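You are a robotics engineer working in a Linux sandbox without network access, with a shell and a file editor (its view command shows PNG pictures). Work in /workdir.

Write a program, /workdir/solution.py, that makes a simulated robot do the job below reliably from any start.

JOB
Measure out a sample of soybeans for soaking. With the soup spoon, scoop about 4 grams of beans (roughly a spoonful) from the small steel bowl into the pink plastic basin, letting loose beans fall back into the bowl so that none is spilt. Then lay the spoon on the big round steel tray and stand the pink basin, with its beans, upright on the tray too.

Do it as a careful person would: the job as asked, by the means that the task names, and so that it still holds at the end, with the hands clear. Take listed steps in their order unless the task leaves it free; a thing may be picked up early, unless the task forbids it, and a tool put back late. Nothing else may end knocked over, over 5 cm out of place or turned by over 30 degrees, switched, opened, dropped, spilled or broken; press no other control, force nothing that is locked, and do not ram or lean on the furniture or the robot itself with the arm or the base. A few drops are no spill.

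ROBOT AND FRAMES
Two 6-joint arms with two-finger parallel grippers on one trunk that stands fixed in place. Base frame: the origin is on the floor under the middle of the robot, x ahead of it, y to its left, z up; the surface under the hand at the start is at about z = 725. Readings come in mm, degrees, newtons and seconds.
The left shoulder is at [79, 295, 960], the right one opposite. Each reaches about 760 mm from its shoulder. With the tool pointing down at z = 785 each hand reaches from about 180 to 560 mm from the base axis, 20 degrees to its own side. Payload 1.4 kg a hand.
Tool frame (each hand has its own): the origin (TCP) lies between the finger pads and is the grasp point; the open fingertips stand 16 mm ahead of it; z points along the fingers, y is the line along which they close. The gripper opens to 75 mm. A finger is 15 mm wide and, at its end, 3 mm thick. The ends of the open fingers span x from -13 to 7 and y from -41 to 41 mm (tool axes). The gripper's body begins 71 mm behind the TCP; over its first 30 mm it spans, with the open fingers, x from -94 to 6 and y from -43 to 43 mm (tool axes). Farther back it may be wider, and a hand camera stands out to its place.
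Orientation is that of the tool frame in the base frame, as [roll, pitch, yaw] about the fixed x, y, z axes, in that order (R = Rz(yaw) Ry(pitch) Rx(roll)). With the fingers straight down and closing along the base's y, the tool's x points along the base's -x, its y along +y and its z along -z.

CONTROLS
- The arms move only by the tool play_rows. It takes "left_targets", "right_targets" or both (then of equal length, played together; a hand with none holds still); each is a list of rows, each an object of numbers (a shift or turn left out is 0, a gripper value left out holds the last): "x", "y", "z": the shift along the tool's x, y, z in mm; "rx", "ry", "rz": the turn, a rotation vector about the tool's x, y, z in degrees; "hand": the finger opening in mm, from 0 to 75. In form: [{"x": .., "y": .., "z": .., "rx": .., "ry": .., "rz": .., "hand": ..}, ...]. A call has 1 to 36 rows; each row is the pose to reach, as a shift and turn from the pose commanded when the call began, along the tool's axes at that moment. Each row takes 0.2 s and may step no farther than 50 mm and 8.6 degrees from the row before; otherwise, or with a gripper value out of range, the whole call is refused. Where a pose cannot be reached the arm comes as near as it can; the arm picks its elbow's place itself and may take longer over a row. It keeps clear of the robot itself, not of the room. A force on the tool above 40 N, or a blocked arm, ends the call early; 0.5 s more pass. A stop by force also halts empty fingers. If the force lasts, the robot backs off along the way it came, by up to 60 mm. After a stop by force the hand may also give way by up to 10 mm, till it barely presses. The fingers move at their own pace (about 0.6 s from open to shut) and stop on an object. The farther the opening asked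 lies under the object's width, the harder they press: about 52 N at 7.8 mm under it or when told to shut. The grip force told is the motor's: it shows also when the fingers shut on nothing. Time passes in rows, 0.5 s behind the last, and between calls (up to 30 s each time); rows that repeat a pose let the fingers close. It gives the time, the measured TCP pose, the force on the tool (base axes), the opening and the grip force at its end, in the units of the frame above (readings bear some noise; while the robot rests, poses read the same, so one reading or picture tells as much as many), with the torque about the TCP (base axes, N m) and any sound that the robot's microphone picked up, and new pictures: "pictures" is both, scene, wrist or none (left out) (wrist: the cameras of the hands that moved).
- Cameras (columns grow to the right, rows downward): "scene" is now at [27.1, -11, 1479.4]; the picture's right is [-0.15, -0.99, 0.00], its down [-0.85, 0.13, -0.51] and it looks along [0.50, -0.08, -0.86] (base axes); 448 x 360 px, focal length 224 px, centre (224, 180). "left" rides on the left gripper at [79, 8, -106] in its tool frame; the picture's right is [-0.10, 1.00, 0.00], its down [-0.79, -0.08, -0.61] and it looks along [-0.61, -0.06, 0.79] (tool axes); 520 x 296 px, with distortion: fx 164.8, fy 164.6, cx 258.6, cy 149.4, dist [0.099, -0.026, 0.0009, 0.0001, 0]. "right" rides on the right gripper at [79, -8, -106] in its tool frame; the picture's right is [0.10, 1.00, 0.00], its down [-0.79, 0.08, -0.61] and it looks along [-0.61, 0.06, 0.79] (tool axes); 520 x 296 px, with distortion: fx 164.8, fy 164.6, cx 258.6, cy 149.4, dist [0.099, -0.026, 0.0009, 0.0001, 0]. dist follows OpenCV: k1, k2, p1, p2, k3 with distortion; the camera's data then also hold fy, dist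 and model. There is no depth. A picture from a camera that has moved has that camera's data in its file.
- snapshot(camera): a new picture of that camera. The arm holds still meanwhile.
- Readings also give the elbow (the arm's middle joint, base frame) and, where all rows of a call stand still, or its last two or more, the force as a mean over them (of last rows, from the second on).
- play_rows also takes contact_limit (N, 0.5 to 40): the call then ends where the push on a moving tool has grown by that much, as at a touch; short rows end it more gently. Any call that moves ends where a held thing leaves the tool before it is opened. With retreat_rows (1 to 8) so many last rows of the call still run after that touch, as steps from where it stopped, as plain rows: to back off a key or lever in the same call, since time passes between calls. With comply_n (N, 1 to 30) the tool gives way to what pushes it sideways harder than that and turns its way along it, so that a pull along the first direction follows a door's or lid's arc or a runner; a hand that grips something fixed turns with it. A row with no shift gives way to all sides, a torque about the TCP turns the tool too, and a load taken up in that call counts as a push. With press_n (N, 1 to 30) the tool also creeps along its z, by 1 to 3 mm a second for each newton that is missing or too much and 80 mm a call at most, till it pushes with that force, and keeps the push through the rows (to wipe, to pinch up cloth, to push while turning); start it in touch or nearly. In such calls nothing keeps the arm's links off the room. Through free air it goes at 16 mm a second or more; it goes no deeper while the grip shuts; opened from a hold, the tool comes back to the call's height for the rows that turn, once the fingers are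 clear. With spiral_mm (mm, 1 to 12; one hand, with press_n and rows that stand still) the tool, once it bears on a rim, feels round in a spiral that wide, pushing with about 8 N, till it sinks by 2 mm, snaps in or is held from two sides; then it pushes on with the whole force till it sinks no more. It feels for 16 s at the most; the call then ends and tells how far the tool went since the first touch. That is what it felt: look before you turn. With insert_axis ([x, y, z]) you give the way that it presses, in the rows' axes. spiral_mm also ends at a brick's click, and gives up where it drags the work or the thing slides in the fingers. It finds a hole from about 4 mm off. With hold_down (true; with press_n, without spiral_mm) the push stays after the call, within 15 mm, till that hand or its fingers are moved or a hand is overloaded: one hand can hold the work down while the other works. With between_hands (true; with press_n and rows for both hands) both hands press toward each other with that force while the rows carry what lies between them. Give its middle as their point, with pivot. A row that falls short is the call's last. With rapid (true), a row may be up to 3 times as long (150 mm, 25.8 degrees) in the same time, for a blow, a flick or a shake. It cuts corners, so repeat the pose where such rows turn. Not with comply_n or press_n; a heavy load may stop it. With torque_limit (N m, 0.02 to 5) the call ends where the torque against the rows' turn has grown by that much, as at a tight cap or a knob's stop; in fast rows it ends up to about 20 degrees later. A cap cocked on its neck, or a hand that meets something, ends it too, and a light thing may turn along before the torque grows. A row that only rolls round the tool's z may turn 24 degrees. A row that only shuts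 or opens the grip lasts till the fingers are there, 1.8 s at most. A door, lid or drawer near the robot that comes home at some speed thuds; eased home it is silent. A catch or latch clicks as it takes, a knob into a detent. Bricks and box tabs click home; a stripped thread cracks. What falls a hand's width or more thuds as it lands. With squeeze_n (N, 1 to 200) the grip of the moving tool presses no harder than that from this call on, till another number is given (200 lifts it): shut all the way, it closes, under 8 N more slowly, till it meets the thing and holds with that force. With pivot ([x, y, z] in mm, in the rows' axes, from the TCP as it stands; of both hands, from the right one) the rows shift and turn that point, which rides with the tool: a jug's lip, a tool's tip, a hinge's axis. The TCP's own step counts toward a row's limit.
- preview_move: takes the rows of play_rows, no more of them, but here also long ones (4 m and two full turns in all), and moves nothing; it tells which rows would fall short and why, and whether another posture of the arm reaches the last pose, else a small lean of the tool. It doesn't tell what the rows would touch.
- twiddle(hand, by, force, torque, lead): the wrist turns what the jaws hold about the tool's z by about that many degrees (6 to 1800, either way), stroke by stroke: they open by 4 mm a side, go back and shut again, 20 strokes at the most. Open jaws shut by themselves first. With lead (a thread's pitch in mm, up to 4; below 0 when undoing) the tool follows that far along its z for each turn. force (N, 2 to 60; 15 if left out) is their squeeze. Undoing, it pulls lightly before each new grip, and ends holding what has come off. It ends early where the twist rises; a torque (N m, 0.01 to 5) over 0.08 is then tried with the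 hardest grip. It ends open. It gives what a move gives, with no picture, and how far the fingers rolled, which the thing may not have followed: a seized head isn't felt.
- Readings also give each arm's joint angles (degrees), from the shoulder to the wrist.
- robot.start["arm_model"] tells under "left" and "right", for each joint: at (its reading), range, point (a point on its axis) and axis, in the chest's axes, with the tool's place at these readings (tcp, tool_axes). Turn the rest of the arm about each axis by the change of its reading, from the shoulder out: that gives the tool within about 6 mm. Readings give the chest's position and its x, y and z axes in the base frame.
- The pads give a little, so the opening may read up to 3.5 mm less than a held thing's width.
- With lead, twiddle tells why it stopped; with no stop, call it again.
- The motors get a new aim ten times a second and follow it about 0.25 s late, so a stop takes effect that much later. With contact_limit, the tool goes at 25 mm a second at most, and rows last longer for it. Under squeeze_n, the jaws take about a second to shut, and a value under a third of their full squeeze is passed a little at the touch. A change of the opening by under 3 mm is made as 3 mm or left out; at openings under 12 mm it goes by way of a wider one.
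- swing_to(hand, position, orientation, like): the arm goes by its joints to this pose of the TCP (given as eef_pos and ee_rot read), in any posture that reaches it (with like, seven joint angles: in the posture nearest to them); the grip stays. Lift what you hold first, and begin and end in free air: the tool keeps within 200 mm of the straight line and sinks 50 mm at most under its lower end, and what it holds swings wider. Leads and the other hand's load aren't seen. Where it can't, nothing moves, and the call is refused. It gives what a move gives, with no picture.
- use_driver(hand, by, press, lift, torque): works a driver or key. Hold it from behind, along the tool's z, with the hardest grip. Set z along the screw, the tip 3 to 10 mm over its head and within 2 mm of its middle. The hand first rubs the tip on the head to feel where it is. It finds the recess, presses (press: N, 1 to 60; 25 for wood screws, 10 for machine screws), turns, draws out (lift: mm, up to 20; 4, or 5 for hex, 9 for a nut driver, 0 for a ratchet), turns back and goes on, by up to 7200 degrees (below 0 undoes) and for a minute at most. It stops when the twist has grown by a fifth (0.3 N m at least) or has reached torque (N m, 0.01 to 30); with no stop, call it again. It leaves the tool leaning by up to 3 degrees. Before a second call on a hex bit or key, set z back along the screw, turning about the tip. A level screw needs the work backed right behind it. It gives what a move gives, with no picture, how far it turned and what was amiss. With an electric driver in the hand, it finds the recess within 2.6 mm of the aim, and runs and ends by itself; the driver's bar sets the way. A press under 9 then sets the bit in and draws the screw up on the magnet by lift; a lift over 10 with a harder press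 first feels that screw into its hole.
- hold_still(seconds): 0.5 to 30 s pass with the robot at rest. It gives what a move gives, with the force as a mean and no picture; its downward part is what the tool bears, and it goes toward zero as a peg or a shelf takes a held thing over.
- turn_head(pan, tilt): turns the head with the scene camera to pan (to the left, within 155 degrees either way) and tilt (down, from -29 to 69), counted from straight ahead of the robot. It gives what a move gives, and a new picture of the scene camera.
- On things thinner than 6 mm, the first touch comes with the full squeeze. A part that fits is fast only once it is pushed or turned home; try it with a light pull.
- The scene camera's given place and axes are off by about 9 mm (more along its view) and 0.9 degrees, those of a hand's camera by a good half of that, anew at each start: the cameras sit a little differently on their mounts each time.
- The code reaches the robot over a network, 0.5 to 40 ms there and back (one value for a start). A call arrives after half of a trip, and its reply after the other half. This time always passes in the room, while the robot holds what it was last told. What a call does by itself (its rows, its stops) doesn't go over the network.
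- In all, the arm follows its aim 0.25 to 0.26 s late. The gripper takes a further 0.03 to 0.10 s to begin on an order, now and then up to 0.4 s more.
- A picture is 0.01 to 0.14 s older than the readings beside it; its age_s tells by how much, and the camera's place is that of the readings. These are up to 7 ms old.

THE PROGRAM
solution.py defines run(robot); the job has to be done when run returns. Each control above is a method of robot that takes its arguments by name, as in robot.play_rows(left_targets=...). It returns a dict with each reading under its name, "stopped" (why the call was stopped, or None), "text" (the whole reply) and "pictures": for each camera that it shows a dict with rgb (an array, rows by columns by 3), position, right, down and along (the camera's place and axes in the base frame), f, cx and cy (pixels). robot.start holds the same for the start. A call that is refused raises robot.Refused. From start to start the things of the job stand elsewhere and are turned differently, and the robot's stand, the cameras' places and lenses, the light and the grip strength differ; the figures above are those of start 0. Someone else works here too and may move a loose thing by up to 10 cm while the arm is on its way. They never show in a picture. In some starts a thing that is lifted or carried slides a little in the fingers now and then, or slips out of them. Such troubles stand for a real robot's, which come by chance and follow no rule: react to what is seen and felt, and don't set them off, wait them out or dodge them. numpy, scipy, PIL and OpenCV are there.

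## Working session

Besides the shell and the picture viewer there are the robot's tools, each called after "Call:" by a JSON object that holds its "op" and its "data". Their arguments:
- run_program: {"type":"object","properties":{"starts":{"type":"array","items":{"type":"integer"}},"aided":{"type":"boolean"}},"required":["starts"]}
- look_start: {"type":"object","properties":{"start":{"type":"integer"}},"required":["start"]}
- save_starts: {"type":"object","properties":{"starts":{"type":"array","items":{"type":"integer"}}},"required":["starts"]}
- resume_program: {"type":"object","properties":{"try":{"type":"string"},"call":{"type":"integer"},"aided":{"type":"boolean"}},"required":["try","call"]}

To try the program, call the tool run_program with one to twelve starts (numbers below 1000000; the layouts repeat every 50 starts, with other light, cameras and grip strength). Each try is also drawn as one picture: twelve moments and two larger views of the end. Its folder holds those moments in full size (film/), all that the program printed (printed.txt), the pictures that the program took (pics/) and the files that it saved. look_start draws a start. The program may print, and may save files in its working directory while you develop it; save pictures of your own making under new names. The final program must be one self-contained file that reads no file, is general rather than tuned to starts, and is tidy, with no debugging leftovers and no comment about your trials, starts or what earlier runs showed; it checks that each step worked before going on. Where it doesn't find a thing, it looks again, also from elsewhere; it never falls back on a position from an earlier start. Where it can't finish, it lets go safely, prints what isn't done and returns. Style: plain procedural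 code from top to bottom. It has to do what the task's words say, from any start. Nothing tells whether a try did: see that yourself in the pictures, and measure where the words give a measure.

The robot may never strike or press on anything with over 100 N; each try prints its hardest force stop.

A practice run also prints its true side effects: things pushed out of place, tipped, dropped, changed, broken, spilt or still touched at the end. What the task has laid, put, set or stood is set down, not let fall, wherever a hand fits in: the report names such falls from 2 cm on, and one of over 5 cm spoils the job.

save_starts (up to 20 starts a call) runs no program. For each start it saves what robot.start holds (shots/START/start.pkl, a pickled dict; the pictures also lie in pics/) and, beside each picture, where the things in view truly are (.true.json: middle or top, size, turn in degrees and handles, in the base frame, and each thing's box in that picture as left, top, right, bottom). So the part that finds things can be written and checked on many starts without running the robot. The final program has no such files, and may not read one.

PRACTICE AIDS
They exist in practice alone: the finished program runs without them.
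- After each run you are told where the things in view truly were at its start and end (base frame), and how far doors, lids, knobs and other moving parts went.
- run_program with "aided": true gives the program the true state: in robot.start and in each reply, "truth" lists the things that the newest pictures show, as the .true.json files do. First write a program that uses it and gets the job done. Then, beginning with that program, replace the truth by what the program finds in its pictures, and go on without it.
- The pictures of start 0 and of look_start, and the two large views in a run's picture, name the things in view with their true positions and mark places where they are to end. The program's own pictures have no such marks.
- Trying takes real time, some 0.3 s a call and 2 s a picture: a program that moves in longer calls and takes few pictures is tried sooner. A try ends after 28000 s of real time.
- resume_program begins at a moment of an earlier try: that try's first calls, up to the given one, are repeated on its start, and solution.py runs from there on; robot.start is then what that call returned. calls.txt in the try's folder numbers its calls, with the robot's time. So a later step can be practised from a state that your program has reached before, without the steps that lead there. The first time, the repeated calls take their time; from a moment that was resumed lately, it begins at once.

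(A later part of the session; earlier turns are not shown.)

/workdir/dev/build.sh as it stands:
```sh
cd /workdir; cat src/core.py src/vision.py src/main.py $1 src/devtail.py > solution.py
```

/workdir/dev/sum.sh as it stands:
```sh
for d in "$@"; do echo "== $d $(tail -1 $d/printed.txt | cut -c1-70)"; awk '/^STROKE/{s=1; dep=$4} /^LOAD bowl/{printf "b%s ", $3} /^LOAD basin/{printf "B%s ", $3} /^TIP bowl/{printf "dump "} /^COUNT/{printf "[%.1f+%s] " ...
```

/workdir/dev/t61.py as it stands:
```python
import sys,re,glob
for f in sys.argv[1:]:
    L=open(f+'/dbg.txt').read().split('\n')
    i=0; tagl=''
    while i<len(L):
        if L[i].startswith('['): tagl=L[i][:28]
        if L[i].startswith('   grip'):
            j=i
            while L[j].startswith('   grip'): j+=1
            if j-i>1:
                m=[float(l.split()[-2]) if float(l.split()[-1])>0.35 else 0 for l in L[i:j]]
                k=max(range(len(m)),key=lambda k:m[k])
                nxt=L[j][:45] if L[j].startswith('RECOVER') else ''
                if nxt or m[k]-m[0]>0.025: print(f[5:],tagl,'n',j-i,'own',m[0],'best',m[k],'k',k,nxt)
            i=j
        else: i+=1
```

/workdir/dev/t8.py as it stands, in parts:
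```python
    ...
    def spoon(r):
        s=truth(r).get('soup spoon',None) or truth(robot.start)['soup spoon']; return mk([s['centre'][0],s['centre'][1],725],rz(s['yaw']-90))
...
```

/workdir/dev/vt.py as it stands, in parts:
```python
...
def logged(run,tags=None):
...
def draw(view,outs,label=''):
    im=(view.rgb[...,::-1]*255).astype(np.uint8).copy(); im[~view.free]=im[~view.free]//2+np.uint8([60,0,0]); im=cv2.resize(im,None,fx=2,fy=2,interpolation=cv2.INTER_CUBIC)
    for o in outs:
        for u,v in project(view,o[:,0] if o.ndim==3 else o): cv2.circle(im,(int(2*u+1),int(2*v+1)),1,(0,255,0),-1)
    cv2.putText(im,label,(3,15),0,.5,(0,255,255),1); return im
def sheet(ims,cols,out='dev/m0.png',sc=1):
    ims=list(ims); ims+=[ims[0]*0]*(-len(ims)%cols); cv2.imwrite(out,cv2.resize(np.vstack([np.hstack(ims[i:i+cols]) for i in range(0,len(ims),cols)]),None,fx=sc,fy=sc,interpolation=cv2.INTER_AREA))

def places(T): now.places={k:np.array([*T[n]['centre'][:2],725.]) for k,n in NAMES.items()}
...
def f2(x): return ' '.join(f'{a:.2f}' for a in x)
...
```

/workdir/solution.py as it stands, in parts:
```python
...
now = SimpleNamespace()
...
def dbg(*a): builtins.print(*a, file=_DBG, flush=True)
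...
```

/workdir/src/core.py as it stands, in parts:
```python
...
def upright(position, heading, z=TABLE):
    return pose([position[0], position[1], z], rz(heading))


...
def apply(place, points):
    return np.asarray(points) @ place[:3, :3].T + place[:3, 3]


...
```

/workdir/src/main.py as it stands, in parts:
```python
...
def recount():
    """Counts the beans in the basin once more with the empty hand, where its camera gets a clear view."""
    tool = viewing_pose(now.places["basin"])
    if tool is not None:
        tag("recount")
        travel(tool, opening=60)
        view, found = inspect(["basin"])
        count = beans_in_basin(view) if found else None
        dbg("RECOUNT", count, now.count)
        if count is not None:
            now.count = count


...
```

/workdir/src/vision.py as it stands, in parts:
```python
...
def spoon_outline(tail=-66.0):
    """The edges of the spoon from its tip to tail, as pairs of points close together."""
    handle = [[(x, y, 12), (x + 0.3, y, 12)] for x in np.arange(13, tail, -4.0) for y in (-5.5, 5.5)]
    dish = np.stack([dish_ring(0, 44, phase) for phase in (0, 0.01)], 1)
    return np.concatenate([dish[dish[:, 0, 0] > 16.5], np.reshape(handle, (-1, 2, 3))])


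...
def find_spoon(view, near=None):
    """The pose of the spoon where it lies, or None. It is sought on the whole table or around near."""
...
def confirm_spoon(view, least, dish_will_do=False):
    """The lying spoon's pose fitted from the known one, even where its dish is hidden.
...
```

View /workdir/dev/m0.png

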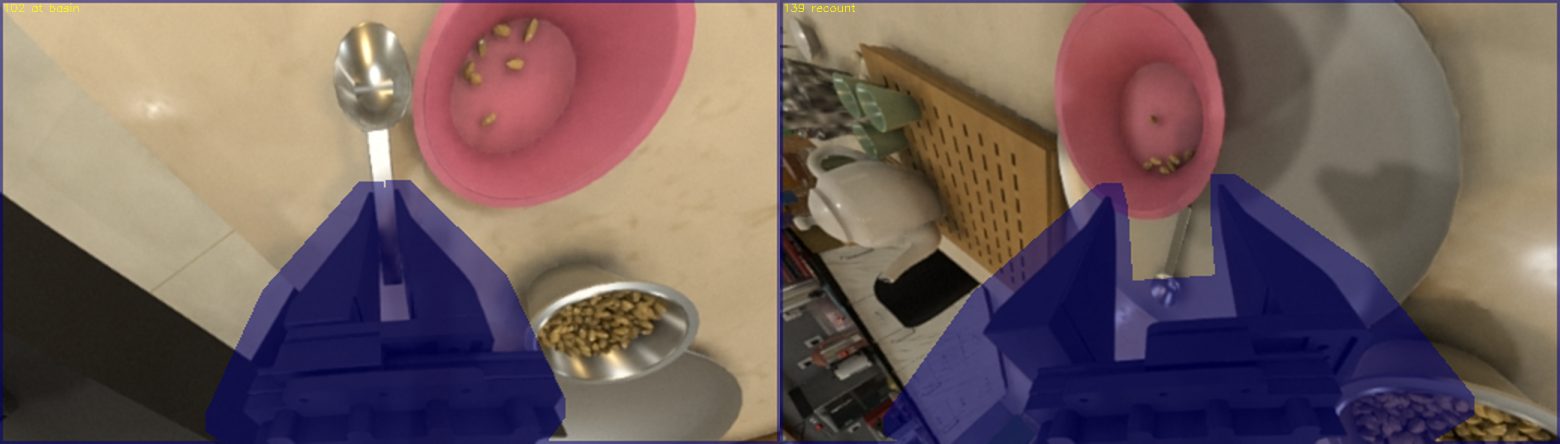

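```bash
cd /workdir; python3 - <<'E'
m=open('src/main.py').read()
a='''        dbg("RECOUNT", count, now.count)
        if count is not None:
'''
assert a in m
m=m.replace(a,'''        dbg("RECOUNT", count, now.count)
        if count is not None and abs(count - now.count) > 1:
''')
a='''    """Counts the beans in the basin once more with the empty hand, where its camera gets a clear view."""'''
assert a in m
m=m.replace(a,'''    """Sees with the empty hand whether the basin still holds its beans; from so far the count may be off by one."""''')
open('src/main.py','w').write(m)
E
sh dev/build.sh; python3 -c "import ast;ast.parse(open('solution.py').read())"
```

```text
(no output)
```

Call:
{"op": "run_program", "data": {"starts": [546,520,596,579,573,555,581,585,586,587,589,590], "aided": true}}

```text
start 546: the program ran to its end; ended at 234 s after 151 calls; force stops 0; side effects: none; picture: runs/043_start546/film.png
truly, at the start (base frame, mm): soup spoon middle [347.0, 213.0, 731.0], turned 101.0 degrees; steel bowl middle [428.0, 36.0, 755.0], turned 170.0 degrees; plastic basin middle [673.0, 155.0, 751.0], turned -97.0 degrees; round tray middle [460.0, -228.0, 735.0], turned 90.0 degrees
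truly, at the end (base frame, mm): soup spoon middle [482.0, -160.0, 735.0], turned 109.0 degrees; steel bowl middle [428.0, 36.0, 755.0], turned 170.0 degrees; plastic basin middle [404.0, -261.0, 755.0], turned -119.0 degrees; round tray middle [460.0, -227.0, 735.0], turned 90.0 degrees; tea cup middle [501.0, -669.0, 781.0], turned 90.0 degrees
Done: the basin holds about 3.8 g and stands on the tray with the spoon.

start 520: the program ran to its end; ended at 350 s after 168 calls; force stops 0; side effects: none; picture: runs/043_start520/film.png
truly, at the start (base frame, mm): soup spoon middle [247.0, 290.0, 731.0], turned 63.0 degrees; steel bowl middle [420.0, 50.0, 755.0], turned 90.0 degrees; plastic basin middle [492.0, 300.0, 751.0], turned -10.0 degrees; round tray middle [360.0, -178.0, 735.0], turned 90.0 degrees
truly, at the end (base frame, mm): soup spoon middle [398.0, -155.0, 735.0], turned 96.0 degrees; steel bowl middle [420.0, 50.0, 755.0], turned 90.0 degrees; plastic basin middle [343.0, -253.0, 755.0], turned -69.0 degrees; round tray middle [360.0, -178.0, 735.0], turned 90.0 degrees; tea cup middle [401.0, -619.0, 781.0], turned 90.0 degrees; tea cup middle [408.0, -695.0, 781.0], turned 90.0 degrees; tea tray middle [515.0, -550.0, 742.0], turned 87.0 degrees; tea cup middle [472.0, -698.0, 781.0], turned 90.0 degrees; teapot lid middle [568.0, -666.0, 888.0], turned -120.0 degrees; teapot middle [569.0, -663.0, 818.0], turned -120.0 degrees
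Done: the basin holds about 3.8 g and stands on the tray with the spoon.

start 596: the program ran to its end; ended at 361 s after 193 calls; force stops 0; side effects: none; picture: runs/043_start596/film.png
truly, at the start (base frame, mm): soup spoon middle [347.0, 213.0, 731.0], turned 101.0 degrees; steel bowl middle [428.0, 36.0, 755.0], turned 170.0 degrees; plastic basin middle [673.0, 155.0, 751.0], turned -97.0 degrees; round tray middle [460.0, -228.0, 735.0], turned 90.0 degrees
truly, at the end (base frame, mm): soup spoon middle [489.0, -198.0, 735.0], turned 96.0 degrees; steel bowl middle [428.0, 36.0, 755.0], turned 170.0 degrees; plastic basin middle [389.0, -255.0, 755.0], turned -127.0 degrees; round tray middle [460.0, -227.0, 735.0], turned 90.0 degrees; tea cup middle [501.0, -669.0, 781.0], turned 90.0 degrees
Done: the basin holds about 3.8 g and stands on the tray with the spoon.

start 579: the program ran to its end; ended at 299 s after 160 calls; force stops 0; side effects: none; picture: runs/043_start579/film.png
truly, at the start (base frame, mm): soup spoon middle [315.0, 158.0, 731.0], turned 72.0 degrees; steel bowl middle [520.0, 0.0, 755.0], turned 90.0 degrees; plastic basin middle [672.0, 177.0, 751.0], turned -100.0 degrees; round tray middle [460.0, -228.0, 735.0], turned 90.0 degrees
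truly, at the end (base frame, mm): soup spoon middle [483.0, -162.0, 735.0], turned 106.0 degrees; steel bowl middle [520.0, 0.0, 755.0], turned 90.0 degrees; plastic basin middle [399.0, -247.0, 755.0], turned -145.0 degrees; round tray middle [459.0, -227.0, 735.0], turned 90.0 degrees; tea cup middle [502.0, -669.0, 781.0], turned 90.0 degrees
Done: the basin holds about 3.8 g and stands on the tray with the spoon.

start 573: the program ran to its end; ended at 297 s after 151 calls; force stops 0; side effects: none; picture: runs/043_start573/film.png
truly, at the start (base frame, mm): soup spoon middle [272.0, 337.0, 731.0], turned -131.0 degrees; steel bowl middle [420.0, 100.0, 755.0], turned 90.0 degrees; plastic basin middle [511.0, 294.0, 751.0], turned 161.0 degrees; round tray middle [360.0, -128.0, 735.0], turned 90.0 degrees
truly, at the end (base frame, mm): soup spoon middle [397.0, -102.0, 735.0], turned 100.0 degrees; steel bowl middle [420.0, 100.0, 755.0], turned 90.0 degrees; plastic basin middle [355.0, -213.0, 755.0], turned 105.0 degrees; round tray middle [360.0, -128.0, 735.0], turned 90.0 degrees; tea cup middle [401.0, -569.0, 781.0], turned 90.0 degrees; tea cup middle [408.0, -645.0, 781.0], turned 90.0 degrees; tea cup middle [472.0, -648.0, 781.0], turned 90.0 degrees; tea tray middle [515.0, -500.0, 742.0], turned 87.0 degrees; teapot lid middle [568.0, -616.0, 888.0], turned -120.0 degrees; teapot middle [569.0, -613.0, 818.0], turned -120.0 degrees
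Done: the basin holds about 3.8 g and stands on the tray with the spoon.

start 555: the program ran to its end; ended at 475 s after 243 calls; force stops 0; side effects: none; picture: runs/043_start555/film.png
truly, at the start (base frame, mm): soup spoon middle [239.0, 139.0, 731.0], turned 37.0 degrees; steel bowl middle [420.0, 100.0, 755.0], turned 90.0 degrees; plastic basin middle [485.0, 246.0, 751.0], turned -91.0 degrees; round tray middle [360.0, -128.0, 735.0], turned 90.0 degrees
truly, at the end (base frame, mm): soup spoon middle [278.0, -134.0, 735.0], turned -31.0 degrees; steel bowl middle [420.0, 100.0, 755.0], turned 90.0 degrees; plastic basin middle [436.0, -150.0, 755.0], turned -122.0 degrees; round tray middle [360.0, -128.0, 735.0], turned 90.0 degrees; tea cup middle [401.0, -569.0, 781.0], turned 90.0 degrees; tea cup middle [408.0, -645.0, 781.0], turned 90.0 degrees; tea cup middle [472.0, -648.0, 781.0], turned 90.0 degrees; tea tray middle [515.0, -500.0, 742.0], turned 87.0 degrees; teapot lid middle [568.0, -616.0, 888.0], turned -120.0 degrees; teapot middle [569.0, -613.0, 818.0], turned -120.0 degrees
Done: the basin holds about 3.8 g and stands on the tray with the spoon.

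start 581: the program ran to its end; ended at 332 s after 169 calls; force stops 0; side effects: none; picture: runs/043_start581/film.png
truly, at the start (base frame, mm): soup spoon middle [269.0, 145.0, 731.0], turned 98.0 degrees; steel bowl middle [470.0, 50.0, 755.0], turned 90.0 degrees; plastic basin middle [592.0, 250.0, 751.0], turned -163.0 degrees; round tray middle [410.0, -178.0, 735.0], turned 90.0 degrees
truly, at the end (base frame, mm): soup spoon middle [371.0, -197.0, 735.0], turned -28.0 degrees; steel bowl middle [470.0, 50.0, 755.0], turned 90.0 degrees; plastic basin middle [486.0, -179.0, 755.0], turned 149.0 degrees; round tray middle [410.0, -178.0, 735.0], turned 90.0 degrees; tea cup middle [452.0, -619.0, 781.0], turned 90.0 degrees; tea cup middle [458.0, -695.0, 781.0], turned 90.0 degrees; tea tray middle [565.0, -550.0, 742.0], turned 87.0 degrees; tea cup middle [523.0, -698.0, 781.0], turned 90.0 degrees
Done: the basin holds about 3.8 g and stands on the tray with the spoon.

start 585: the program ran to its end; ended at 450 s after 238 calls; force stops 0; side effects: none; picture: runs/043_start585/film.png
truly, at the start (base frame, mm): soup spoon middle [361.0, 135.0, 731.0], turned 69.0 degrees; steel bowl middle [520.0, 50.0, 755.0], turned 90.0 degrees; plastic basin middle [662.0, 280.0, 751.0], turned 130.0 degrees; round tray middle [460.0, -178.0, 735.0], turned 90.0 degrees
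truly, at the end (base frame, mm): soup spoon middle [493.0, -119.0, 735.0], turned 104.0 degrees; steel bowl middle [520.0, 50.0, 755.0], turned 90.0 degrees; plastic basin middle [428.0, -217.0, 755.0], turned 78.0 degrees; round tray middle [460.0, -178.0, 735.0], turned 90.0 degrees; tea cup middle [501.0, -619.0, 781.0], turned 90.0 degrees; tea cup middle [508.0, -695.0, 781.0], turned 90.0 degrees
Done: the basin holds about 3.8 g and stands on the tray with the spoon.

start 586: the program ran to its end; ended at 241 s after 128 calls; force stops 0; side effects: none; picture: runs/043_start586/film.png
truly, at the start (base frame, mm): soup spoon middle [292.0, 347.0, 731.0], turned -5.0 degrees; steel bowl middle [342.0, 140.0, 755.0], turned 168.0 degrees; plastic basin middle [573.0, 187.0, 751.0], turned 88.0 degrees; round tray middle [332.0, -142.0, 735.0], turned -179.0 degrees
truly, at the end (base frame, mm): soup spoon middle [367.0, -106.0, 735.0], turned 98.0 degrees; steel bowl middle [342.0, 140.0, 755.0], turned 168.0 degrees; plastic basin middle [341.0, -208.0, 755.0], turned 48.0 degrees; round tray middle [332.0, -142.0, 735.0], turned -179.0 degrees; tea cup middle [402.0, -619.0, 781.0], turned 90.0 degrees; tea cup middle [408.0, -695.0, 781.0], turned 90.0 degrees; tea tray middle [515.0, -550.0, 742.0], turned 87.0 degrees; tea cup middle [473.0, -698.0, 781.0], turned 90.0 degrees; teapot lid middle [568.0, -666.0, 888.0], turned -120.0 degrees; teapot middle [570.0, -663.0, 818.0], turned -120.0 degrees
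Done: the basin holds about 4.3 g and stands on the tray with the spoon.

start 587: the program ran to its end; ended at 261 s after 137 calls; force stops 0; side effects: none; picture: runs/043_start587/film.png
truly, at the start (base frame, mm): soup spoon middle [369.0, 290.0, 731.0], turned 132.0 degrees; steel bowl middle [470.0, 50.0, 755.0], turned 90.0 degrees; plastic basin middle [627.0, 242.0, 751.0], turned 165.0 degrees; round tray middle [410.0, -178.0, 735.0], turned 90.0 degrees
truly, at the end (base frame, mm): soup spoon middle [367.0, -201.0, 735.0], turned -30.0 degrees; steel bowl middle [470.0, 50.0, 755.0], turned 90.0 degrees; plastic basin middle [485.0, -204.0, 755.0], turned 125.0 degrees; round tray middle [410.0, -178.0, 735.0], turned 90.0 degrees; tea cup middle [451.0, -619.0, 781.0], turned 90.0 degrees; tea cup middle [458.0, -695.0, 781.0], turned 90.0 degrees; tea tray middle [565.0, -550.0, 742.0], turned 87.0 degrees; tea cup middle [522.0, -698.0, 781.0], turned 90.0 degrees
Done: the basin holds about 3.8 g and stands on the tray with the spoon.

start 589: the program ran to its end; ended at 231 s after 132 calls; force stops 0; side effects: none; picture: runs/043_start589/film.png
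truly, at the start (base frame, mm): soup spoon middle [226.0, 93.0, 731.0], turned 37.0 degrees; steel bowl middle [504.0, 99.0, 755.0], turned -113.0 degrees; plastic basin middle [461.0, 315.0, 751.0], turned -83.0 degrees; round tray middle [360.0, -178.0, 735.0], turned 90.0 degrees
truly, at the end (base frame, mm): soup spoon middle [397.0, -146.0, 735.0], turned 98.0 degrees; steel bowl middle [504.0, 99.0, 755.0], turned -113.0 degrees; plastic basin middle [347.0, -253.0, 755.0], turned -140.0 degrees; round tray middle [360.0, -178.0, 735.0], turned 90.0 degrees; tea cup middle [401.0, -619.0, 781.0], turned 90.0 degrees; tea cup middle [408.0, -695.0, 781.0], turned 90.0 degrees; tea tray middle [515.0, -550.0, 742.0], turned 87.0 degrees; tea cup middle [472.0, -698.0, 781.0], turned 90.0 degrees; teapot lid middle [568.0, -666.0, 888.0], turned -120.0 degrees; teapot middle [569.0, -663.0, 818.0], turned -120.0 degrees
Done: the basin holds about 3.8 g and stands on the tray with the spoon.

start 590: the program ran to its end; ended at 281 s after 141 calls; force stops 0; side effects: none; picture: runs/043_start590/film.png
truly, at the start (base frame, mm): soup spoon middle [313.0, 213.0, 731.0], turned -39.0 degrees; steel bowl middle [470.0, 100.0, 755.0], turned 90.0 degrees; plastic basin middle [582.0, 271.0, 751.0], turned -38.0 degrees; round tray middle [410.0, -128.0, 735.0], turned 90.0 degrees
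truly, at the end (base frame, mm): soup spoon middle [442.0, -91.0, 735.0], turned 106.0 degrees; steel bowl middle [470.0, 100.0, 755.0], turned 90.0 degrees; plastic basin middle [399.0, -197.0, 755.0], turned -86.0 degrees; round tray middle [410.0, -127.0, 735.0], turned 90.0 degrees; tea cup middle [452.0, -569.0, 781.0], turned 90.0 degrees; tea cup middle [458.0, -645.0, 781.0], turned 90.0 degrees; tea cup middle [523.0, -648.0, 781.0], turned 90.0 degrees; tea tray middle [565.0, -500.0, 742.0], turned 87.0 degrees; teapot lid middle [618.0, -616.0, 888.0], turned -120.0 degrees
Done: the basin holds about 4.3 g and stands on the tray with the spoon.
```

```bash
cd /workdir; sh dev/sum.sh runs/043_* | cut -c1-520; grep -c TEXT runs/043_*/dbg.txt | tr '\n' ' '; python3 dev/t61.py runs/043*; python3 dev/t62.py runs/043* | head -6; for s in 555 581 587; do echo $s; sed -n '/^FINAL/,/^PINCH/p' runs/043_start$s/dbg.txt | grep "TRAYSPOT\|tray \[\|grip\|RECOV" | cut -c1-120; done
```

```text
== runs/043_start520 Done: the basin holds about 3.8 g and stands on the tray with the spoo
g relay g [0.0+0.0] |0| b1.2 B0.9 [1.0+0.0] |2| b3.4 B3.2 [4.0+0.0] |2| b0.0 |5| b0.0 |8| b2.3 B2.1 [6.0+0.0] |9| b2.9 dump b0.0 |8| b2.7 dump b0.0 |7| b1.6 B1.2 [7.0+0.0] FINAL 7.0 p p re=7.0 
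== runs/043_start546 Done: the basin holds about 3.8 g and stands on the tray with the spoo
g g relay g [0.0+0.0] |0| b7.7 B8.0 [0.0+1.2] [6.0+1.2] |-4| b2.6 B2.5 [0.0+1.1] [7.0+1.1] FINAL 7.0 p p p p p p re=7.0 
== runs/043_start555 Done: the basin holds about 3.8 g and stands on the tray with the spoo
g g relay g [0.0+0.0] |0| b0.0 |3| b2.6 B2.3 [2.0+0.0] |4| b1.4 B1.0 [3.0+0.0] |6| b0.0 |9| b3.6 B2.8 [6.0+0.0] |9| b0.0 |10| b4.5 dump b0.0 |7| b0.0 |9| b2.6 dump b0.0 |7| b1.5 B1.1 [7.0+0.0] FINAL 7.0 p p g re=7.0 
== runs/043_start573 Done: the basin holds about 3.8 g and stands on the tray with the spoo
g relay g [0.0+0.3] |0| b2.3 B1.6 [2.0+0.0] |1| b2.3 B2.0 [4.0+0.0] |3| b1.2 B0.7 [5.0+0.0] |5| b3.9 dump b0.0 |3| b0.0 |6| b2.7 B2.2 [7.0+0.0] FINAL 7.0 p p re=7.0 
== runs/043_start579 Done: the basin holds about 3.8 g and stands on the tray with the spoo
g g relay g [0.0+0.0] |0| b4.9 B3.7 [3.0+0.0] |-1| b4.0 B3.0 [6.0+0.0] |-2| b3.1 dump b0.6 |-4| b0.5 |-2| b0.6 |-1| b2.1 B1.1 [7.0+0.0] FINAL 7.0 p p re=7.0 
== runs/043_start581 Done: the basin holds about 3.8 g and stands on the tray with the spoo
g relay g <stopped in row 4 (left hand): the held thing left the tool; > g [0.0+0.0] |0| b1.4 B1.2 [1.0+0.0] |2| b2.4 B2.5 [3.0+0.0] |3| b1.5 B1.2 [4.0+0.0] |5| b1.2 B1.0 [5.0+0.0] |7| b0.0 |10| b3.0 B2.6 [7.0+0.0] FINAL 7.0 p p re=7.0 
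== runs/043_start585 Done: the basin holds about 3.8 g and stands on the tray with the spoo
g <stopped in row 5 (left hand): the held thing left the tool; > g relay g <stopped in row 5 (left hand): the held thing left the tool; > g [0.0+0.0] |0| b1.4 B1.0 [1.0+0.0] |2| b3.8 B3.5 [4.0+0.0] |2| b2.9 B2.5 [6.0+0.0] |2| b0.3 |3| b0.2 |5| b5.0 dump b0.2 |1| b0.2 |2| b0.2 |4| b4.8 dump b0.2 |1| b0.2 |2| b0.2 |3| b1.1 B0.9 [7.0+0.0] FINAL 7.0 p p re=7.0 
== runs/043_start586 Done: the basin holds about 4.3 g and stands on the tray with the spoo
g [0.0+0.0] |0| b0.0 |3| b4.0 B4.4 [4.0+0.0] |2| b0.0 |5| b0.0 |8| b0.0 |11| b4.9 dump b0.9 |10| b4.3 B4.5 [8.0+0.9] FINAL 8.0 p p re=8.0 
== runs/043_start587 Done: the basin holds about 3.8 g and stands on the tray with the spoo
g g relay g [0.0+0.0] |0| b3.8 B3.3 [3.0+0.0] |-0| b1.6 B1.3 [4.0+0.0] |2| b0.1 |5| b3.2 B3.2 [7.0+0.0] FINAL 7.0 p p re=7.0 
== runs/043_start589 Done: the basin holds about 3.8 g and stands on the tray with the spoo
g g relay g [0.0+0.0] |0| b5.8 B6.1 [6.0+0.0] |-2| b0.0 |-1| b0.0 |0| b1.2 B1.1 [7.0+0.0] FINAL 7.0 p p re=7.0 
== runs/043_start590 Done: the basin holds about 4.3 g and stands on the tray with the spoo
g [0.0+0.0] |0| b3.5 B3.0 [3.0+0.0] |-0| b0.0 |3| b1.3 B0.8 [4.0+0.0] |5| b0.0 |8| b2.3 B1.8 [6.0+0.0] |9| b5.3 dump b0.0 |5| b2.4 B1.8 [8.0+0.0] FINAL 8.0 p p re=8.0 
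== runs/043_start596 Done: the basin holds about 3.8 g and stands on the tray with the spoo
g g g relay g [0.0+0.0] |0| b12.8 dump b1.1 |-4| b1.1 |-1| b3.5 B3.7 [2.0+1.2] |0| b3.2 B3.1 [4.0+1.2] |2| b6.4 dump b1.2 |-0| b1.3 |3| b4.0 B4.0 [7.0+1.1] FINAL 7.0 p p p p re=7.0 
runs/043_start520/dbg.txt:0 runs/043_start546/dbg.txt:0 runs/043_start555/dbg.txt:0 runs/043_start573/dbg.txt:0 runs/043_start579/dbg.txt:0 runs/043_start581/dbg.txt:1 runs/043_start585/dbg.txt:2 runs/043_start586/dbg.txt:0 runs/043_start587/dbg.txt:0 runs/043_start589/dbg.txt:0 runs/043_start590/dbg.txt:0 runs/043_start596/dbg.txt:0 043_start520 [130] snapshot at tray t=Non n 7 own 0.41 best 0.44 k 3 
043_start589 [112] snapshot basin lifted  n 13 own 0.56 best 0.8 k 1 
043_start596 [157] snapshot basin lifted  n 13 own 0.41 best 0.83 k 1 
tray 48 [15.6 25.4 37.1 42. ]
    42 (0.2, 0.61, 0.49) 19 ('043_start573', 147, 'hover')
    32 (0.3, 0.74, 0.46) 4 ('043_start573', 121, 'hover')
    28 (0.25, 0.7, 0.38) 6 ('043_start573', 138, 'carry')
    26 (0.22, 0.76, 0.46) -19 ('043_start579', 127, 'hover')
    26 (0.45, 0.79, 0.69) 5 ('043_start573', 113, 'at tray')
555
TRAYSPOT [ -38.3  -32.1    4.  -120.1] 24.689993214885178
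   grip [-1.3  1.7 -0.6] [-0.  -1.4 -0.9] 0.70 0.84
   round tray [ 358.9 -131.1  724.7] 0.49 0.77 0.64
TRAYSPOT [ -38.3  -32.1    4.3 -120.6] 24.057736757737842
   round tray [ 364.7 -128.6  724.4] 0.37 0.76 0.46
581
TRAYSPOT [35.  60.6  4.  11.5] 23.50347450893328
   grip [ 2.9  0.1 -0.2] [ 0.   3.1 -1. ] 0.66 0.89
   round tray [ 409.9 -186.9  727.4] 0.43 0.79 0.59
TRAYSPOT [ -47.   -17.1    1.6 -119. ] 25.0
   round tray [ 410.1 -185.7  722.9] 0.39 0.78 0.47
587
TRAYSPOT [38.3 32.1  4.  11.9] 25.0
   grip [-0.9 -0.2 -0.1] [ 0.  -0.  -0.2] 0.52 0.84
   round tray [ 405.3 -193.1  733. ] 0.36 0.76 0.71
TRAYSPOT [ -47.   -17.1   -4.  -119.7] 25.0
   round tray [ 411.4 -189.1  727.7] 0.37 0.76 0.51
```

```bash
cd /workdir; sed -n '/^FINAL/,$p' runs/043_start555/dbg.txt | grep -v "want" | cut -c1-130 | awk 'NR<20 || NR>38' | head -120
```

```text
FINAL 7
TRAYSPOT [ -38.3  -32.1    4.  -120.1] 24.689993214885178
[153] play_rows at basin t=319.6 p=[345.0, -142.9, 826.4] F=[-7.5, 6.5, 1.7] w=10.8
[154] snapshot at tray t=None p=None F=None w=None
   grip [-1.3  1.7 -0.6] [-0.  -1.4 -0.9] 0.70 0.84
   round tray [ 358.9 -131.1  724.7] 0.49 0.77 0.64
TRAYSPOT [ -38.3  -32.1    4.3 -120.6] 24.057736757737842
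[155] play_rows lay t=320.9 p=[331.6, -134.7, 818.0] F=[7.6, -4.2, -3.2] w=10.8
[156] play_rows lay t=322.7 p=[331.0, -137.0, 763.9] F=[-0.6, 0.4, 1.8] w=10.8
[157] play_rows lay t=324.0 p=[337.1, -140.7, 754.8] F=[-1.1, 0.7, 2.4] w=10.8
[158] play_rows lay t=325.3 p=[337.3, -140.6, 753.4] F=[0.4, -0.8, 1.0] w=29.9
[159] play_rows lay t=326.6 p=[335.6, -139.5, 829.4] F=[4.4, -2.6, -2.9] w=29.9
[160] play_rows hover t=327.5 p=[358.3, -98.1, 843.4] F=[5.9, -4.6, -1.6] w=33.8
[161] snapshot hover t=None p=None F=None w=None
   round tray [ 364.7 -128.6  724.4] 0.37 0.76 0.46
   round bowl [ 261.8 -116.5  731.6] 0.00 0.18 0.72
   spoon [ 325.1 -162.5  730.3 -120.7] 0.68
PINCH 0 1 0 20
[162] play_rows hover t=332.4 p=[397.6, 254.7, 829.3] F=[-2.6, -0.1, 1.8] w=43.9
   round tray [366.9  14.2 719.8] 0.01 0.26 0.25
   round bowl [417.7 102.1 720.7] 0.25 0.72 0.45
[174] play_rows carry t=347.2 p=[503.1, -31.2, 824.4] F=[-10.2, 6.9, -0.3] w=9.4
[175] snapshot carry t=None p=None F=None w=None
   grip [0.2 0.2 0.4] [-0.4 -0.4  0.4] 0.82 0.57
   round tray [ 355.2 -130.6  724. ] 0.05 0.57 0.26
   round bowl [422.   98.2 728.4] 0.47 0.81 0.66
[176] play_rows carry t=349.9 p=[389.7, -111.9, 820.4] F=[7.0, -6.9, -1.9] w=9.4
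[177] snapshot carry t=None p=None F=None w=None
   grip [-0.9  0.1 -0.7] [-0.2 -0.7  0.3] 0.82 0.57
   round tray [ 358.4 -124.9  724.8] 0.10 0.53 0.18
[178] play_rows stand t=351.3 p=[384.6, -109.6, 798.2] F=[5.4, -5.4, -2.3] w=9.0
[179] play_rows stand t=352.2 p=[385.4, -109.2, 787.7] F=[1.4, -1.1, 1.5] w=9.0
[180] play_rows stand t=353.5 p=[385.0, -109.0, 770.8] F=[-1.2, -0.4, 2.3] w=9.0
[181] play_rows stand t=354.6 p=[387.5, -112.4, 768.5] F=[-3.3, 4.8, 2.7] w=9.0
[182] play_rows stand t=355.5 p=[390.4, -117.3, 767.1] F=[-3.2, 3.9, 3.3] w=9.0
[183] play_rows stand t=356.8 p=[389.9, -116.2, 766.4] F=[-2.7, 4.0, 2.4] w=33.8
[184] play_rows stand t=358.9 p=[354.7, -85.6, 832.0] F=[2.6, -1.6, -2.9] w=33.8
[185] play_rows hover t=364.1 p=[344.8, -129.8, 865.6] F=[-9.3, 11.5, -2.1] w=33.8
[186] snapshot hover t=None p=None F=None w=None
   round tray [ 369.4 -139.2  734.9] 0.24 0.70 0.44
   round bowl [ 204.5 -119.5  727.8] 0.00 0.22 0.76
   round basin [ 436.7 -159.1  733.7] 0.51 0.84 0.58
   spoon [ 417.7 -322.8  722.  -163.1] 0.41
[187] play_rows hover t=368.2 p=[361.1, -264.2, 842.6] F=[1.5, -3.2, 0.1] w=33.8
[188] snapshot hover t=None p=None F=None w=None
   round tray [ 366.1 -143.1  725.8] 0.16 0.60 0.21
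   round basin [ 438.2 -157.8  736.1] 0.30 0.76 0.35
   spoon [ 330.7 -166.4  740.7 -121.2] 0.64
[189] play_rows hover t=371.8 p=[350.2, -134.2, 865.3] F=[-2.3, 3.5, -2.0] w=33.8
[190] snapshot hover t=None p=None F=None w=None
   round tray [ 375.2 -139.   734.1] 0.25 0.69 0.44
   round bowl [ 205.7 -124.4  727.3] 0.00 0.25 0.75
   round basin [ 438.5 -158.   733. ] 0.50 0.83 0.58
   spoon [ 420.9 -325.5  720.  -167.2] 0.39
[191] play_rows hover t=375.8 p=[365.1, -267.5, 844.0] F=[1.3, -1.3, 2.0] w=33.8
[192] snapshot hover t=None p=None F=None w=None
   round tray [ 363.5 -134.3  731. ] 0.14 0.59 0.18
   round basin [ 437.6 -157.   735.6] 0.30 0.76 0.35
   spoon [ 330.1 -165.3  738.8 -120.9] 0.63
[193] play_rows survey t=384.1 p=[249.0, 480.3, 960.7] F=[5.5, 3.7, 0.8] w=33.8
[194] snapshot survey t=None p=None F=None w=None
   spoon None 0.35
   spoon None 0.35
[195] play_rows survey t=386.3 p=[250.1, 480.1, 960.0] F=[2.1, 2.3, 2.2] w=33.8
[196] turn_head survey t=387.5 p=[249.9, 480.2, 960.0] F=[0.7, 1.2, 0.1] w=33.8
[197] snapshot survey t=None p=None F=None w=None
   spoon None 0.35
   spoon None 0.35
[198] play_rows survey t=389.6 p=[249.0, 480.8, 960.1] F=[3.1, 1.0, 0.8] w=33.8
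[199] turn_head survey t=391.0 p=[248.9, 480.8, 960.1] F=[1.9, 0.4, -0.4] w=33.8
[200] snapshot survey t=None p=None F=None w=None
   spoon None 0.35
   spoon None 0.35
[201] play_rows survey t=393.2 p=[249.6, 480.0, 960.2] F=[-0.6, -0.7, -0.2] w=33.8
[202] turn_head survey t=394.4 p=[250.2, 480.9, 960.7] F=[-3.7, -3.7, -3.4] w=33.8
[203] snapshot survey t=None p=None F=None w=None
   spoon None 0.35
   spoon None 0.35
[204] play_rows survey t=402.3 p=[282.0, -170.0, 864.0] F=[-3.3, 14.1, -1.4] w=33.8
[205] snapshot survey t=None p=None F=None w=None
   round tray [ 360.1 -139.5  731.3] 0.29 0.76 0.41
   round basin [ 438.7 -163.4  730.9] 0.26 0.71 0.26
   spoon [ 327.3 -170.6  735.1 -121.2] 0.76
[206] play_rows hover t=405.9 p=[345.5, -137.0, 860.6] F=[-7.2, 8.5, -2.2] w=33.8
[207] snapshot hover t=None p=None F=None w=None
   round tray [ 381.7 -135.8  735.8] 0.22 0.68 0.41
   round bowl [ 215.  -125.6  733.8] 0.00 0.24 0.71
   round basin [ 438.3 -156.3  733.6] 0.49 0.83 0.56
   spoon [ 415.7 -338.5  707.7 -160.3] 0.40
[208] play_rows hover t=409.9 p=[358.9, -279.6, 844.6] F=[-3.2, 9.9, 0.0] w=33.8
[209] snapshot hover t=None p=None F=None w=None
   round tray [ 363.2 -133.3  732.8] 0.12 0.54 0.15
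   round basin [ 438.2 -156.7  734.7] 0.26 0.73 0.31
   spoon None 0.35
   confirm [ 424.2 -318.2  723.  -169.4] 0.41 0.97
   spoon [ 327.3 -170.5  735.5 -121.3] 0.76
[210] play_rows hover t=416.1 p=[346.4, -138.5, 865.2] F=[-4.0, 4.5, -2.0] w=33.8
[211] snapshot hover t=None p=None F=None w=None
   round tray [ 384.7 -133.9  735.4] 0.23 0.68 0.42
   round bowl [ 219.4 -125.6  734.3] 0.00 0.22 0.72
   round basin [ 438.6 -156.1  733. ] 0.48 0.83 0.56
   spoon [ 424.  -322.   721.5 -169.1] 0.37
[212] play_rows hover t=420.1 p=[368.1, -265.4, 846.7] F=[-2.7, 6.0, 1.0] w=33.8
[213] snapshot hover t=None p=None F=None w=None
   round tray [ 365.1 -133.7  729.5] 0.15 0.59 0.18
   round basin [ 437.3 -156.8  735.4] 0.32 0.76 0.36
   spoon [ 327.5 -163.2  731.5 -121. ] 0.64
[214] play_rows hover t=423.6 p=[347.4, -132.2, 863.4] F=[-0.1, -0.2, -1.5] w=33.8
[215] snapshot hover t=None p=None F=None w=None
   round tray [ 375.4 -137.1  734.9] 0.23 0.68 0.43
   round bowl [ 206.8 -122.6  727.4] 0.00 0.23 0.74
   round basin [ 438.4 -157.3  733. ] 0.50 0.83 0.58
   spoon [ 420.5 -322.6  719.4 -161.9] 0.38
[216] play_rows hover t=427.7 p=[363.8, -265.3, 842.3] F=[-3.7, 10.9, 2.1] w=33.8
[217] snapshot hover t=None p=None F=None w=None
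   round tray [ 367.8 -136.4  725.4] 0.14 0.59 0.19
   round basin [ 437.2 -157.2  734.2] 0.31 0.76 0.35
   spoon [ 327.4 -163.6  730.9 -120.7] 0.65
[218] play_rows hover t=430.2 p=[352.6, -144.2, 853.0] F=[4.2, -9.2, -1.2] w=33.8
[219] snapshot hover t=None p=None F=None w=None
```

```bash
cd /workdir; for s in 546 596; do sed -n '/^FINAL/,$p' runs/043_start$s/dbg.txt | grep  "TRAYSPOT\|round tray\|round basin\|PINCH\|grip\|ROUTE\|confirm\|spoon \[\|pinch" | cut -c1-130 | head -50; echo; done
```

```text
TRAYSPOT [53.6 45.   4.  12.7] 13.0
   grip [-0.8 -1.5 -0.3] [-0.  -0.6  0.7] 0.52 0.84
   round tray [ 453.6 -248.7  741.3] 0.26 0.77 0.66
TRAYSPOT [ 15.6  88.6 -12.3  23.6] 3.1299852548843035
   round tray [ 474.4 -246.   746.7] 0.28 0.67 0.50
   spoon [ 475.6 -172.7  754.9   22.9] 0.42
PINCH 0 1 0 20
   round basin [681.7 160.6 739.4] 0.63 0.80 0.85
PINCH 0 1 0 20
   round basin [680.3 158.6 735.6] 0.61 0.74 0.83
[93] play_rows pinch t=158.7 p=[622.4, 171.6, 772.4] F=[-0.8, 0.6, 0.9] w=44.0
[94] play_rows pinch t=160.0 p=[632.7, 168.1, 780.4] F=[-3.1, 1.3, 2.2] w=10.3
[95] play_rows pinch t=161.7 p=[620.0, 172.3, 809.4] F=[0.3, 0.2, -3.0] w=10.1
   grip [-0.5 -0.8 -3.3] [ 4.2 -7.5  5.2] 0.77 0.60
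PINCH 0 1 0 20
   round basin [681.  165.7 736.8] 0.62 0.80 0.83
PINCH 0 1 0 20
   round basin [680.4 162.4 736.1] 0.59 0.74 0.83
[111] play_rows pinch t=178.1 p=[621.6, 175.8, 770.4] F=[-6.4, 1.5, 0.7] w=44.0
[112] play_rows pinch t=179.4 p=[634.0, 171.5, 781.0] F=[-3.2, 0.8, 2.6] w=9.5
[113] play_rows pinch t=181.1 p=[620.5, 176.6, 808.3] F=[0.4, 0.5, -2.4] w=9.5
   grip [ 0.1 -5.7 -4.1] [ 6.  -7.   1.1] 0.77 0.58
PINCH 0 1 0 20
   round basin [680.6 169.2 736.9] 0.62 0.80 0.84
PINCH 0 1 0 20
   round basin [680.1 166.7 736. ] 0.61 0.74 0.82
[129] play_rows pinch t=197.5 p=[622.6, 178.6, 771.0] F=[-9.1, 2.0, 1.2] w=44.2
[130] play_rows pinch t=199.0 p=[628.1, 175.3, 775.1] F=[-4.4, 0.8, 1.9] w=4.4
[131] play_rows pinch t=200.7 p=[620.1, 179.3, 809.1] F=[0.7, 0.1, -2.4] w=4.4
   grip [ 1.6 -2.  -6.2] [ 4.5 -0.4  3.3] 0.79 0.60
ROUTE [[679.0, 170.0, 790.0], [647.0, 43.0, 790.0], [590.0, -77.0, 790.0], [507.0, -183.0, 790.0], [404.0, -272.0, 790.0]]
   grip [ 0.3 -0.3  0. ] [ 0.6 -0.2 -0. ] 0.78 0.60
   round tray [ 521.2 -121.1  721.5] 0.00 0.16 0.21
   grip [-1.4 -1.1  2. ] [-0.5 -1.4 -1. ] 0.79 0.61
   round tray [ 473.  -250.8  741.7] 0.09 0.53 0.21
   grip [-1.3 -0.5 -1. ] [-0.3  0.3 -0.2] 0.77 0.61
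   round tray [ 459.2 -242.3  736.1] 0.24 0.67 0.32
   round tray [ 458.3 -246.5  744.6] 0.24 0.67 0.43
   round basin [ 406.2 -291.1  743.6] 0.36 0.65 0.50
   spoon [ 475.  -172.3  735.9   25.8] 0.46
   round basin [ 393.4 -268.9  749.4] 0.50 0.72 0.64
   round tray [ 455.9 -233.   725. ] 0.84 0.81 1.00
   round basin [ 400.8 -267.6  725. ] 0.96 0.89 1.00

TRAYSPOT [38.3 32.1  4.  13.1] 13.0
   grip [ 1.2 -1.6 -1.5] [-0.  -0.4  1.5] 0.66 0.87
   round tray [ 457.1 -248.8  738.5] 0.36 0.83 0.68
TRAYSPOT [25.  43.3 -9.5  9.9] 3.6158572302275616
   grip [-1.   0.8  0.4] [ 0.  -0.9 -1. ] 0.66 0.83
   round tray [ 455.5 -247.2  740.3] 0.38 0.80 0.63
TRAYSPOT [ 25.   43.3 -11.3   9.8] 6.177116480867539
   round tray [ 457.4 -243.   741.1] 0.28 0.76 0.47
   spoon [ 485.8 -204.7  743.8    8.4] 0.57
PINCH 0 1 0 20
   round basin [683.8 161.4 733.7] 0.77 0.87 0.86
PINCH 0 1 0 20
   round basin [682.1 157.4 733. ] 0.70 0.83 0.82
[154] play_rows pinch t=305.0 p=[623.9, 169.2, 768.3] F=[-11.1, 1.0, 1.6] w=43.9
[155] play_rows pinch t=306.5 p=[635.2, 165.7, 777.2] F=[-2.3, 1.0, 2.1] w=10.1
[156] play_rows pinch t=308.3 p=[621.1, 170.3, 807.2] F=[-5.3, -0.1, -2.6] w=9.2
   grip [-4.5  2.   2.9] [-0.3  0.6 -1.4] 0.41 0.62
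   grip [ 0.9 -7.2 -4.3] [-8.1  2.8  4.5] 0.83 0.58
   grip [ 1.7 -2.9 -4.6] [3.  2.3 4.1] 0.83 0.57
   grip [ 0.7 -3.6 -6. ] [14.2  2.1 -0.7] 0.82 0.57
   grip [ 2.9 -5.2 -3.9] [-8.3 -7.   5.6] 0.82 0.57
   grip [ 2.6 -2.9 -4.5] [ 2.9 -7.4  4.4] 0.83 0.57
   grip [ 0.1 -0.8 -5.8] [13.8 -8.1  2.7] 0.83 0.58
   grip [-2.8  3.7  4.2] [-9.6  0.4  1.8] 0.40 0.60
   grip [-4.5  2.   2.9] [-0.3  0.6 -1.4] 0.41 0.62
   grip [-4.6 -0.9  1.6] [ 8.9 -0.   1. ] 0.41 0.61
   grip [-0.6 -0.3 -1. ] [-6.3 -6.6  0.4] 0.37 0.58
   grip [-0.6 -0.   1.1] [ 2.6 -7.9  3.1] 0.39 0.58
   grip [ 4.6  3.7 -5.7] [ 8.3 -3.9  0.1] 0.32 0.62
PINCH 0 1 0 20
   round basin [673.5 170.  733. ] 0.74 0.86 0.84
PINCH 0 1 0 20
   round basin [672.6 166.5 732.6] 0.70 0.83 0.82
[172] play_rows pinch t=326.0 p=[614.2, 179.1, 767.2] F=[-11.7, 2.5, 2.3] w=44.2
[173] play_rows pinch t=327.3 p=[625.5, 174.7, 777.9] F=[-3.2, 0.7, 2.8] w=9.2
[174] play_rows pinch t=329.0 p=[611.6, 179.8, 805.6] F=[-2.8, 0.2, -2.0] w=9.2
   grip [-0.5 -1.9 -2.7] [ 5.9 -7.6  5.9] 0.82 0.57
ROUTE [[669.0, 171.0, 787.0], [636.0, 44.0, 787.0], [577.0, -76.0, 787.0], [493.0, -182.0, 787.0], [387.0, -269.0, 787.0]]
   grip [-0.3 -0.5 -0.8] [ 0.1 -0.6  0.1] 0.82 0.57
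   round tray [ 545.  -152.4  730.3] 0.01 0.19 0.22
   grip [-0.7 -0.3 -0.1] [-0.1 -0.5 -0.4] 0.82 0.57
   round tray [ 475.7 -247.1  735.5] 0.10 0.61 0.25
   grip [-0.8  0.2 -0.9] [-0.1 -0.3  0.5] 0.82 0.57
   round tray [ 459.1 -242.4  732.4] 0.40 0.76 0.47
   round tray [ 457.3 -244.8  740.5] 0.25 0.75 0.47
   round basin [ 391.1 -262.8  756.2] 0.38 0.79 0.58
   spoon [ 482.2 -201.5  752.7   10.4] 0.53
   round basin [ 380.8 -263.4  748.9] 0.56 0.83 0.88
   round tray [ 472.3 -215.   725. ] 0.71 0.73 1.00
   round basin [ 402.  -245.1  725. ] 0.91 0.86 1.00
```

```bash
cd /workdir; cat > dev/t66.py <<'E'
exec(open('dev/vt.py').read())
ims=[]
run='runs/043_start555'
for i,tag,v,T in logged(run):
    if i in (186,188,207,219):
        places(T); now.held=None; now.spoon=upright([326,-165],-121)
        s=find_spoon(v,now.spoon[:3,3]); q=now.debug; c=confirm_spoon(v,0.1); 
        ims.append(draw(v,[apply(p,spoon_outline()[:,0]) for p in (s,c) if p is not None],f'{i} {tag} find {f2(q)} confirm {f2(now.debug)}'))
sheet(ims,2,sc=0.8)
E
python3 -W ignore dev/t66.py; sed -n '/^\[218\]/,$p' runs/043_start555/dbg.txt | grep -v "want" | cut -c1-130 | head -30
```

```text
[218] play_rows hover t=430.2 p=[352.6, -144.2, 853.0] F=[4.2, -9.2, -1.2] w=33.8
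[219] snapshot hover t=None p=None F=None w=None
   round tray [ 365.9 -126.9  728.9] 0.26 0.74 0.38
   round bowl [438.4  85.6 724.3] 0.00 0.15 0.02
   round basin [ 438.1 -153.4  732.6] 0.51 0.84 0.59
   spoon None 0.35
   spoon None 0.35
[220] play_rows hover t=434.9 p=[307.6, -102.0, 862.7] F=[-0.4, 1.7, -1.0] w=33.8
[221] snapshot hover t=None p=None F=None w=None
   round tray [ 362.1 -134.2  730. ] 0.29 0.76 0.39
   round bowl [431.1 101.3 726.3] 0.00 0.41 0.08
   round basin [ 435.  -160.   732.2] 0.42 0.81 0.46
   spoon [ 325.6 -165.3  736.2 -120.9] 0.70
[222] play_rows hover t=438.5 p=[344.1, -132.3, 865.8] F=[1.1, -2.1, 0.5] w=33.8
[223] snapshot hover t=None p=None F=None w=None
   round tray [ 376.9 -137.8  735.4] 0.24 0.69 0.43
   round bowl [ 210.7 -123.8  728.9] 0.00 0.22 0.73
   round basin [ 438.7 -155.5  733.6] 0.49 0.83 0.56
   spoon [ 419.9 -340.2  708.8 -167.3] 0.38
[224] play_rows hover t=442.5 p=[366.9, -284.0, 846.8] F=[-4.4, 14.1, 0.6] w=33.8
[225] snapshot hover t=None p=None F=None w=None
   round tray [ 366.9 -136.4  724.8] 0.11 0.55 0.15
   round basin [ 438.3 -157.3  737.5] 0.28 0.75 0.32
   spoon None 0.35
   confirm [ 425.4 -321.1  721.  -174.3] 0.42 0.96
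[226] play_rows hover t=445.1 p=[365.8, -260.6, 832.1] F=[-1.9, 3.6, -1.9] w=33.8
[227] snapshot hover t=None p=None F=None w=None
   round tray [ 370.3 -140.2  728.6] 0.16 0.62 0.21
   round basin [ 440.3 -156.3  736.8] 0.29 0.75 0.35
   spoon None 0.35
```

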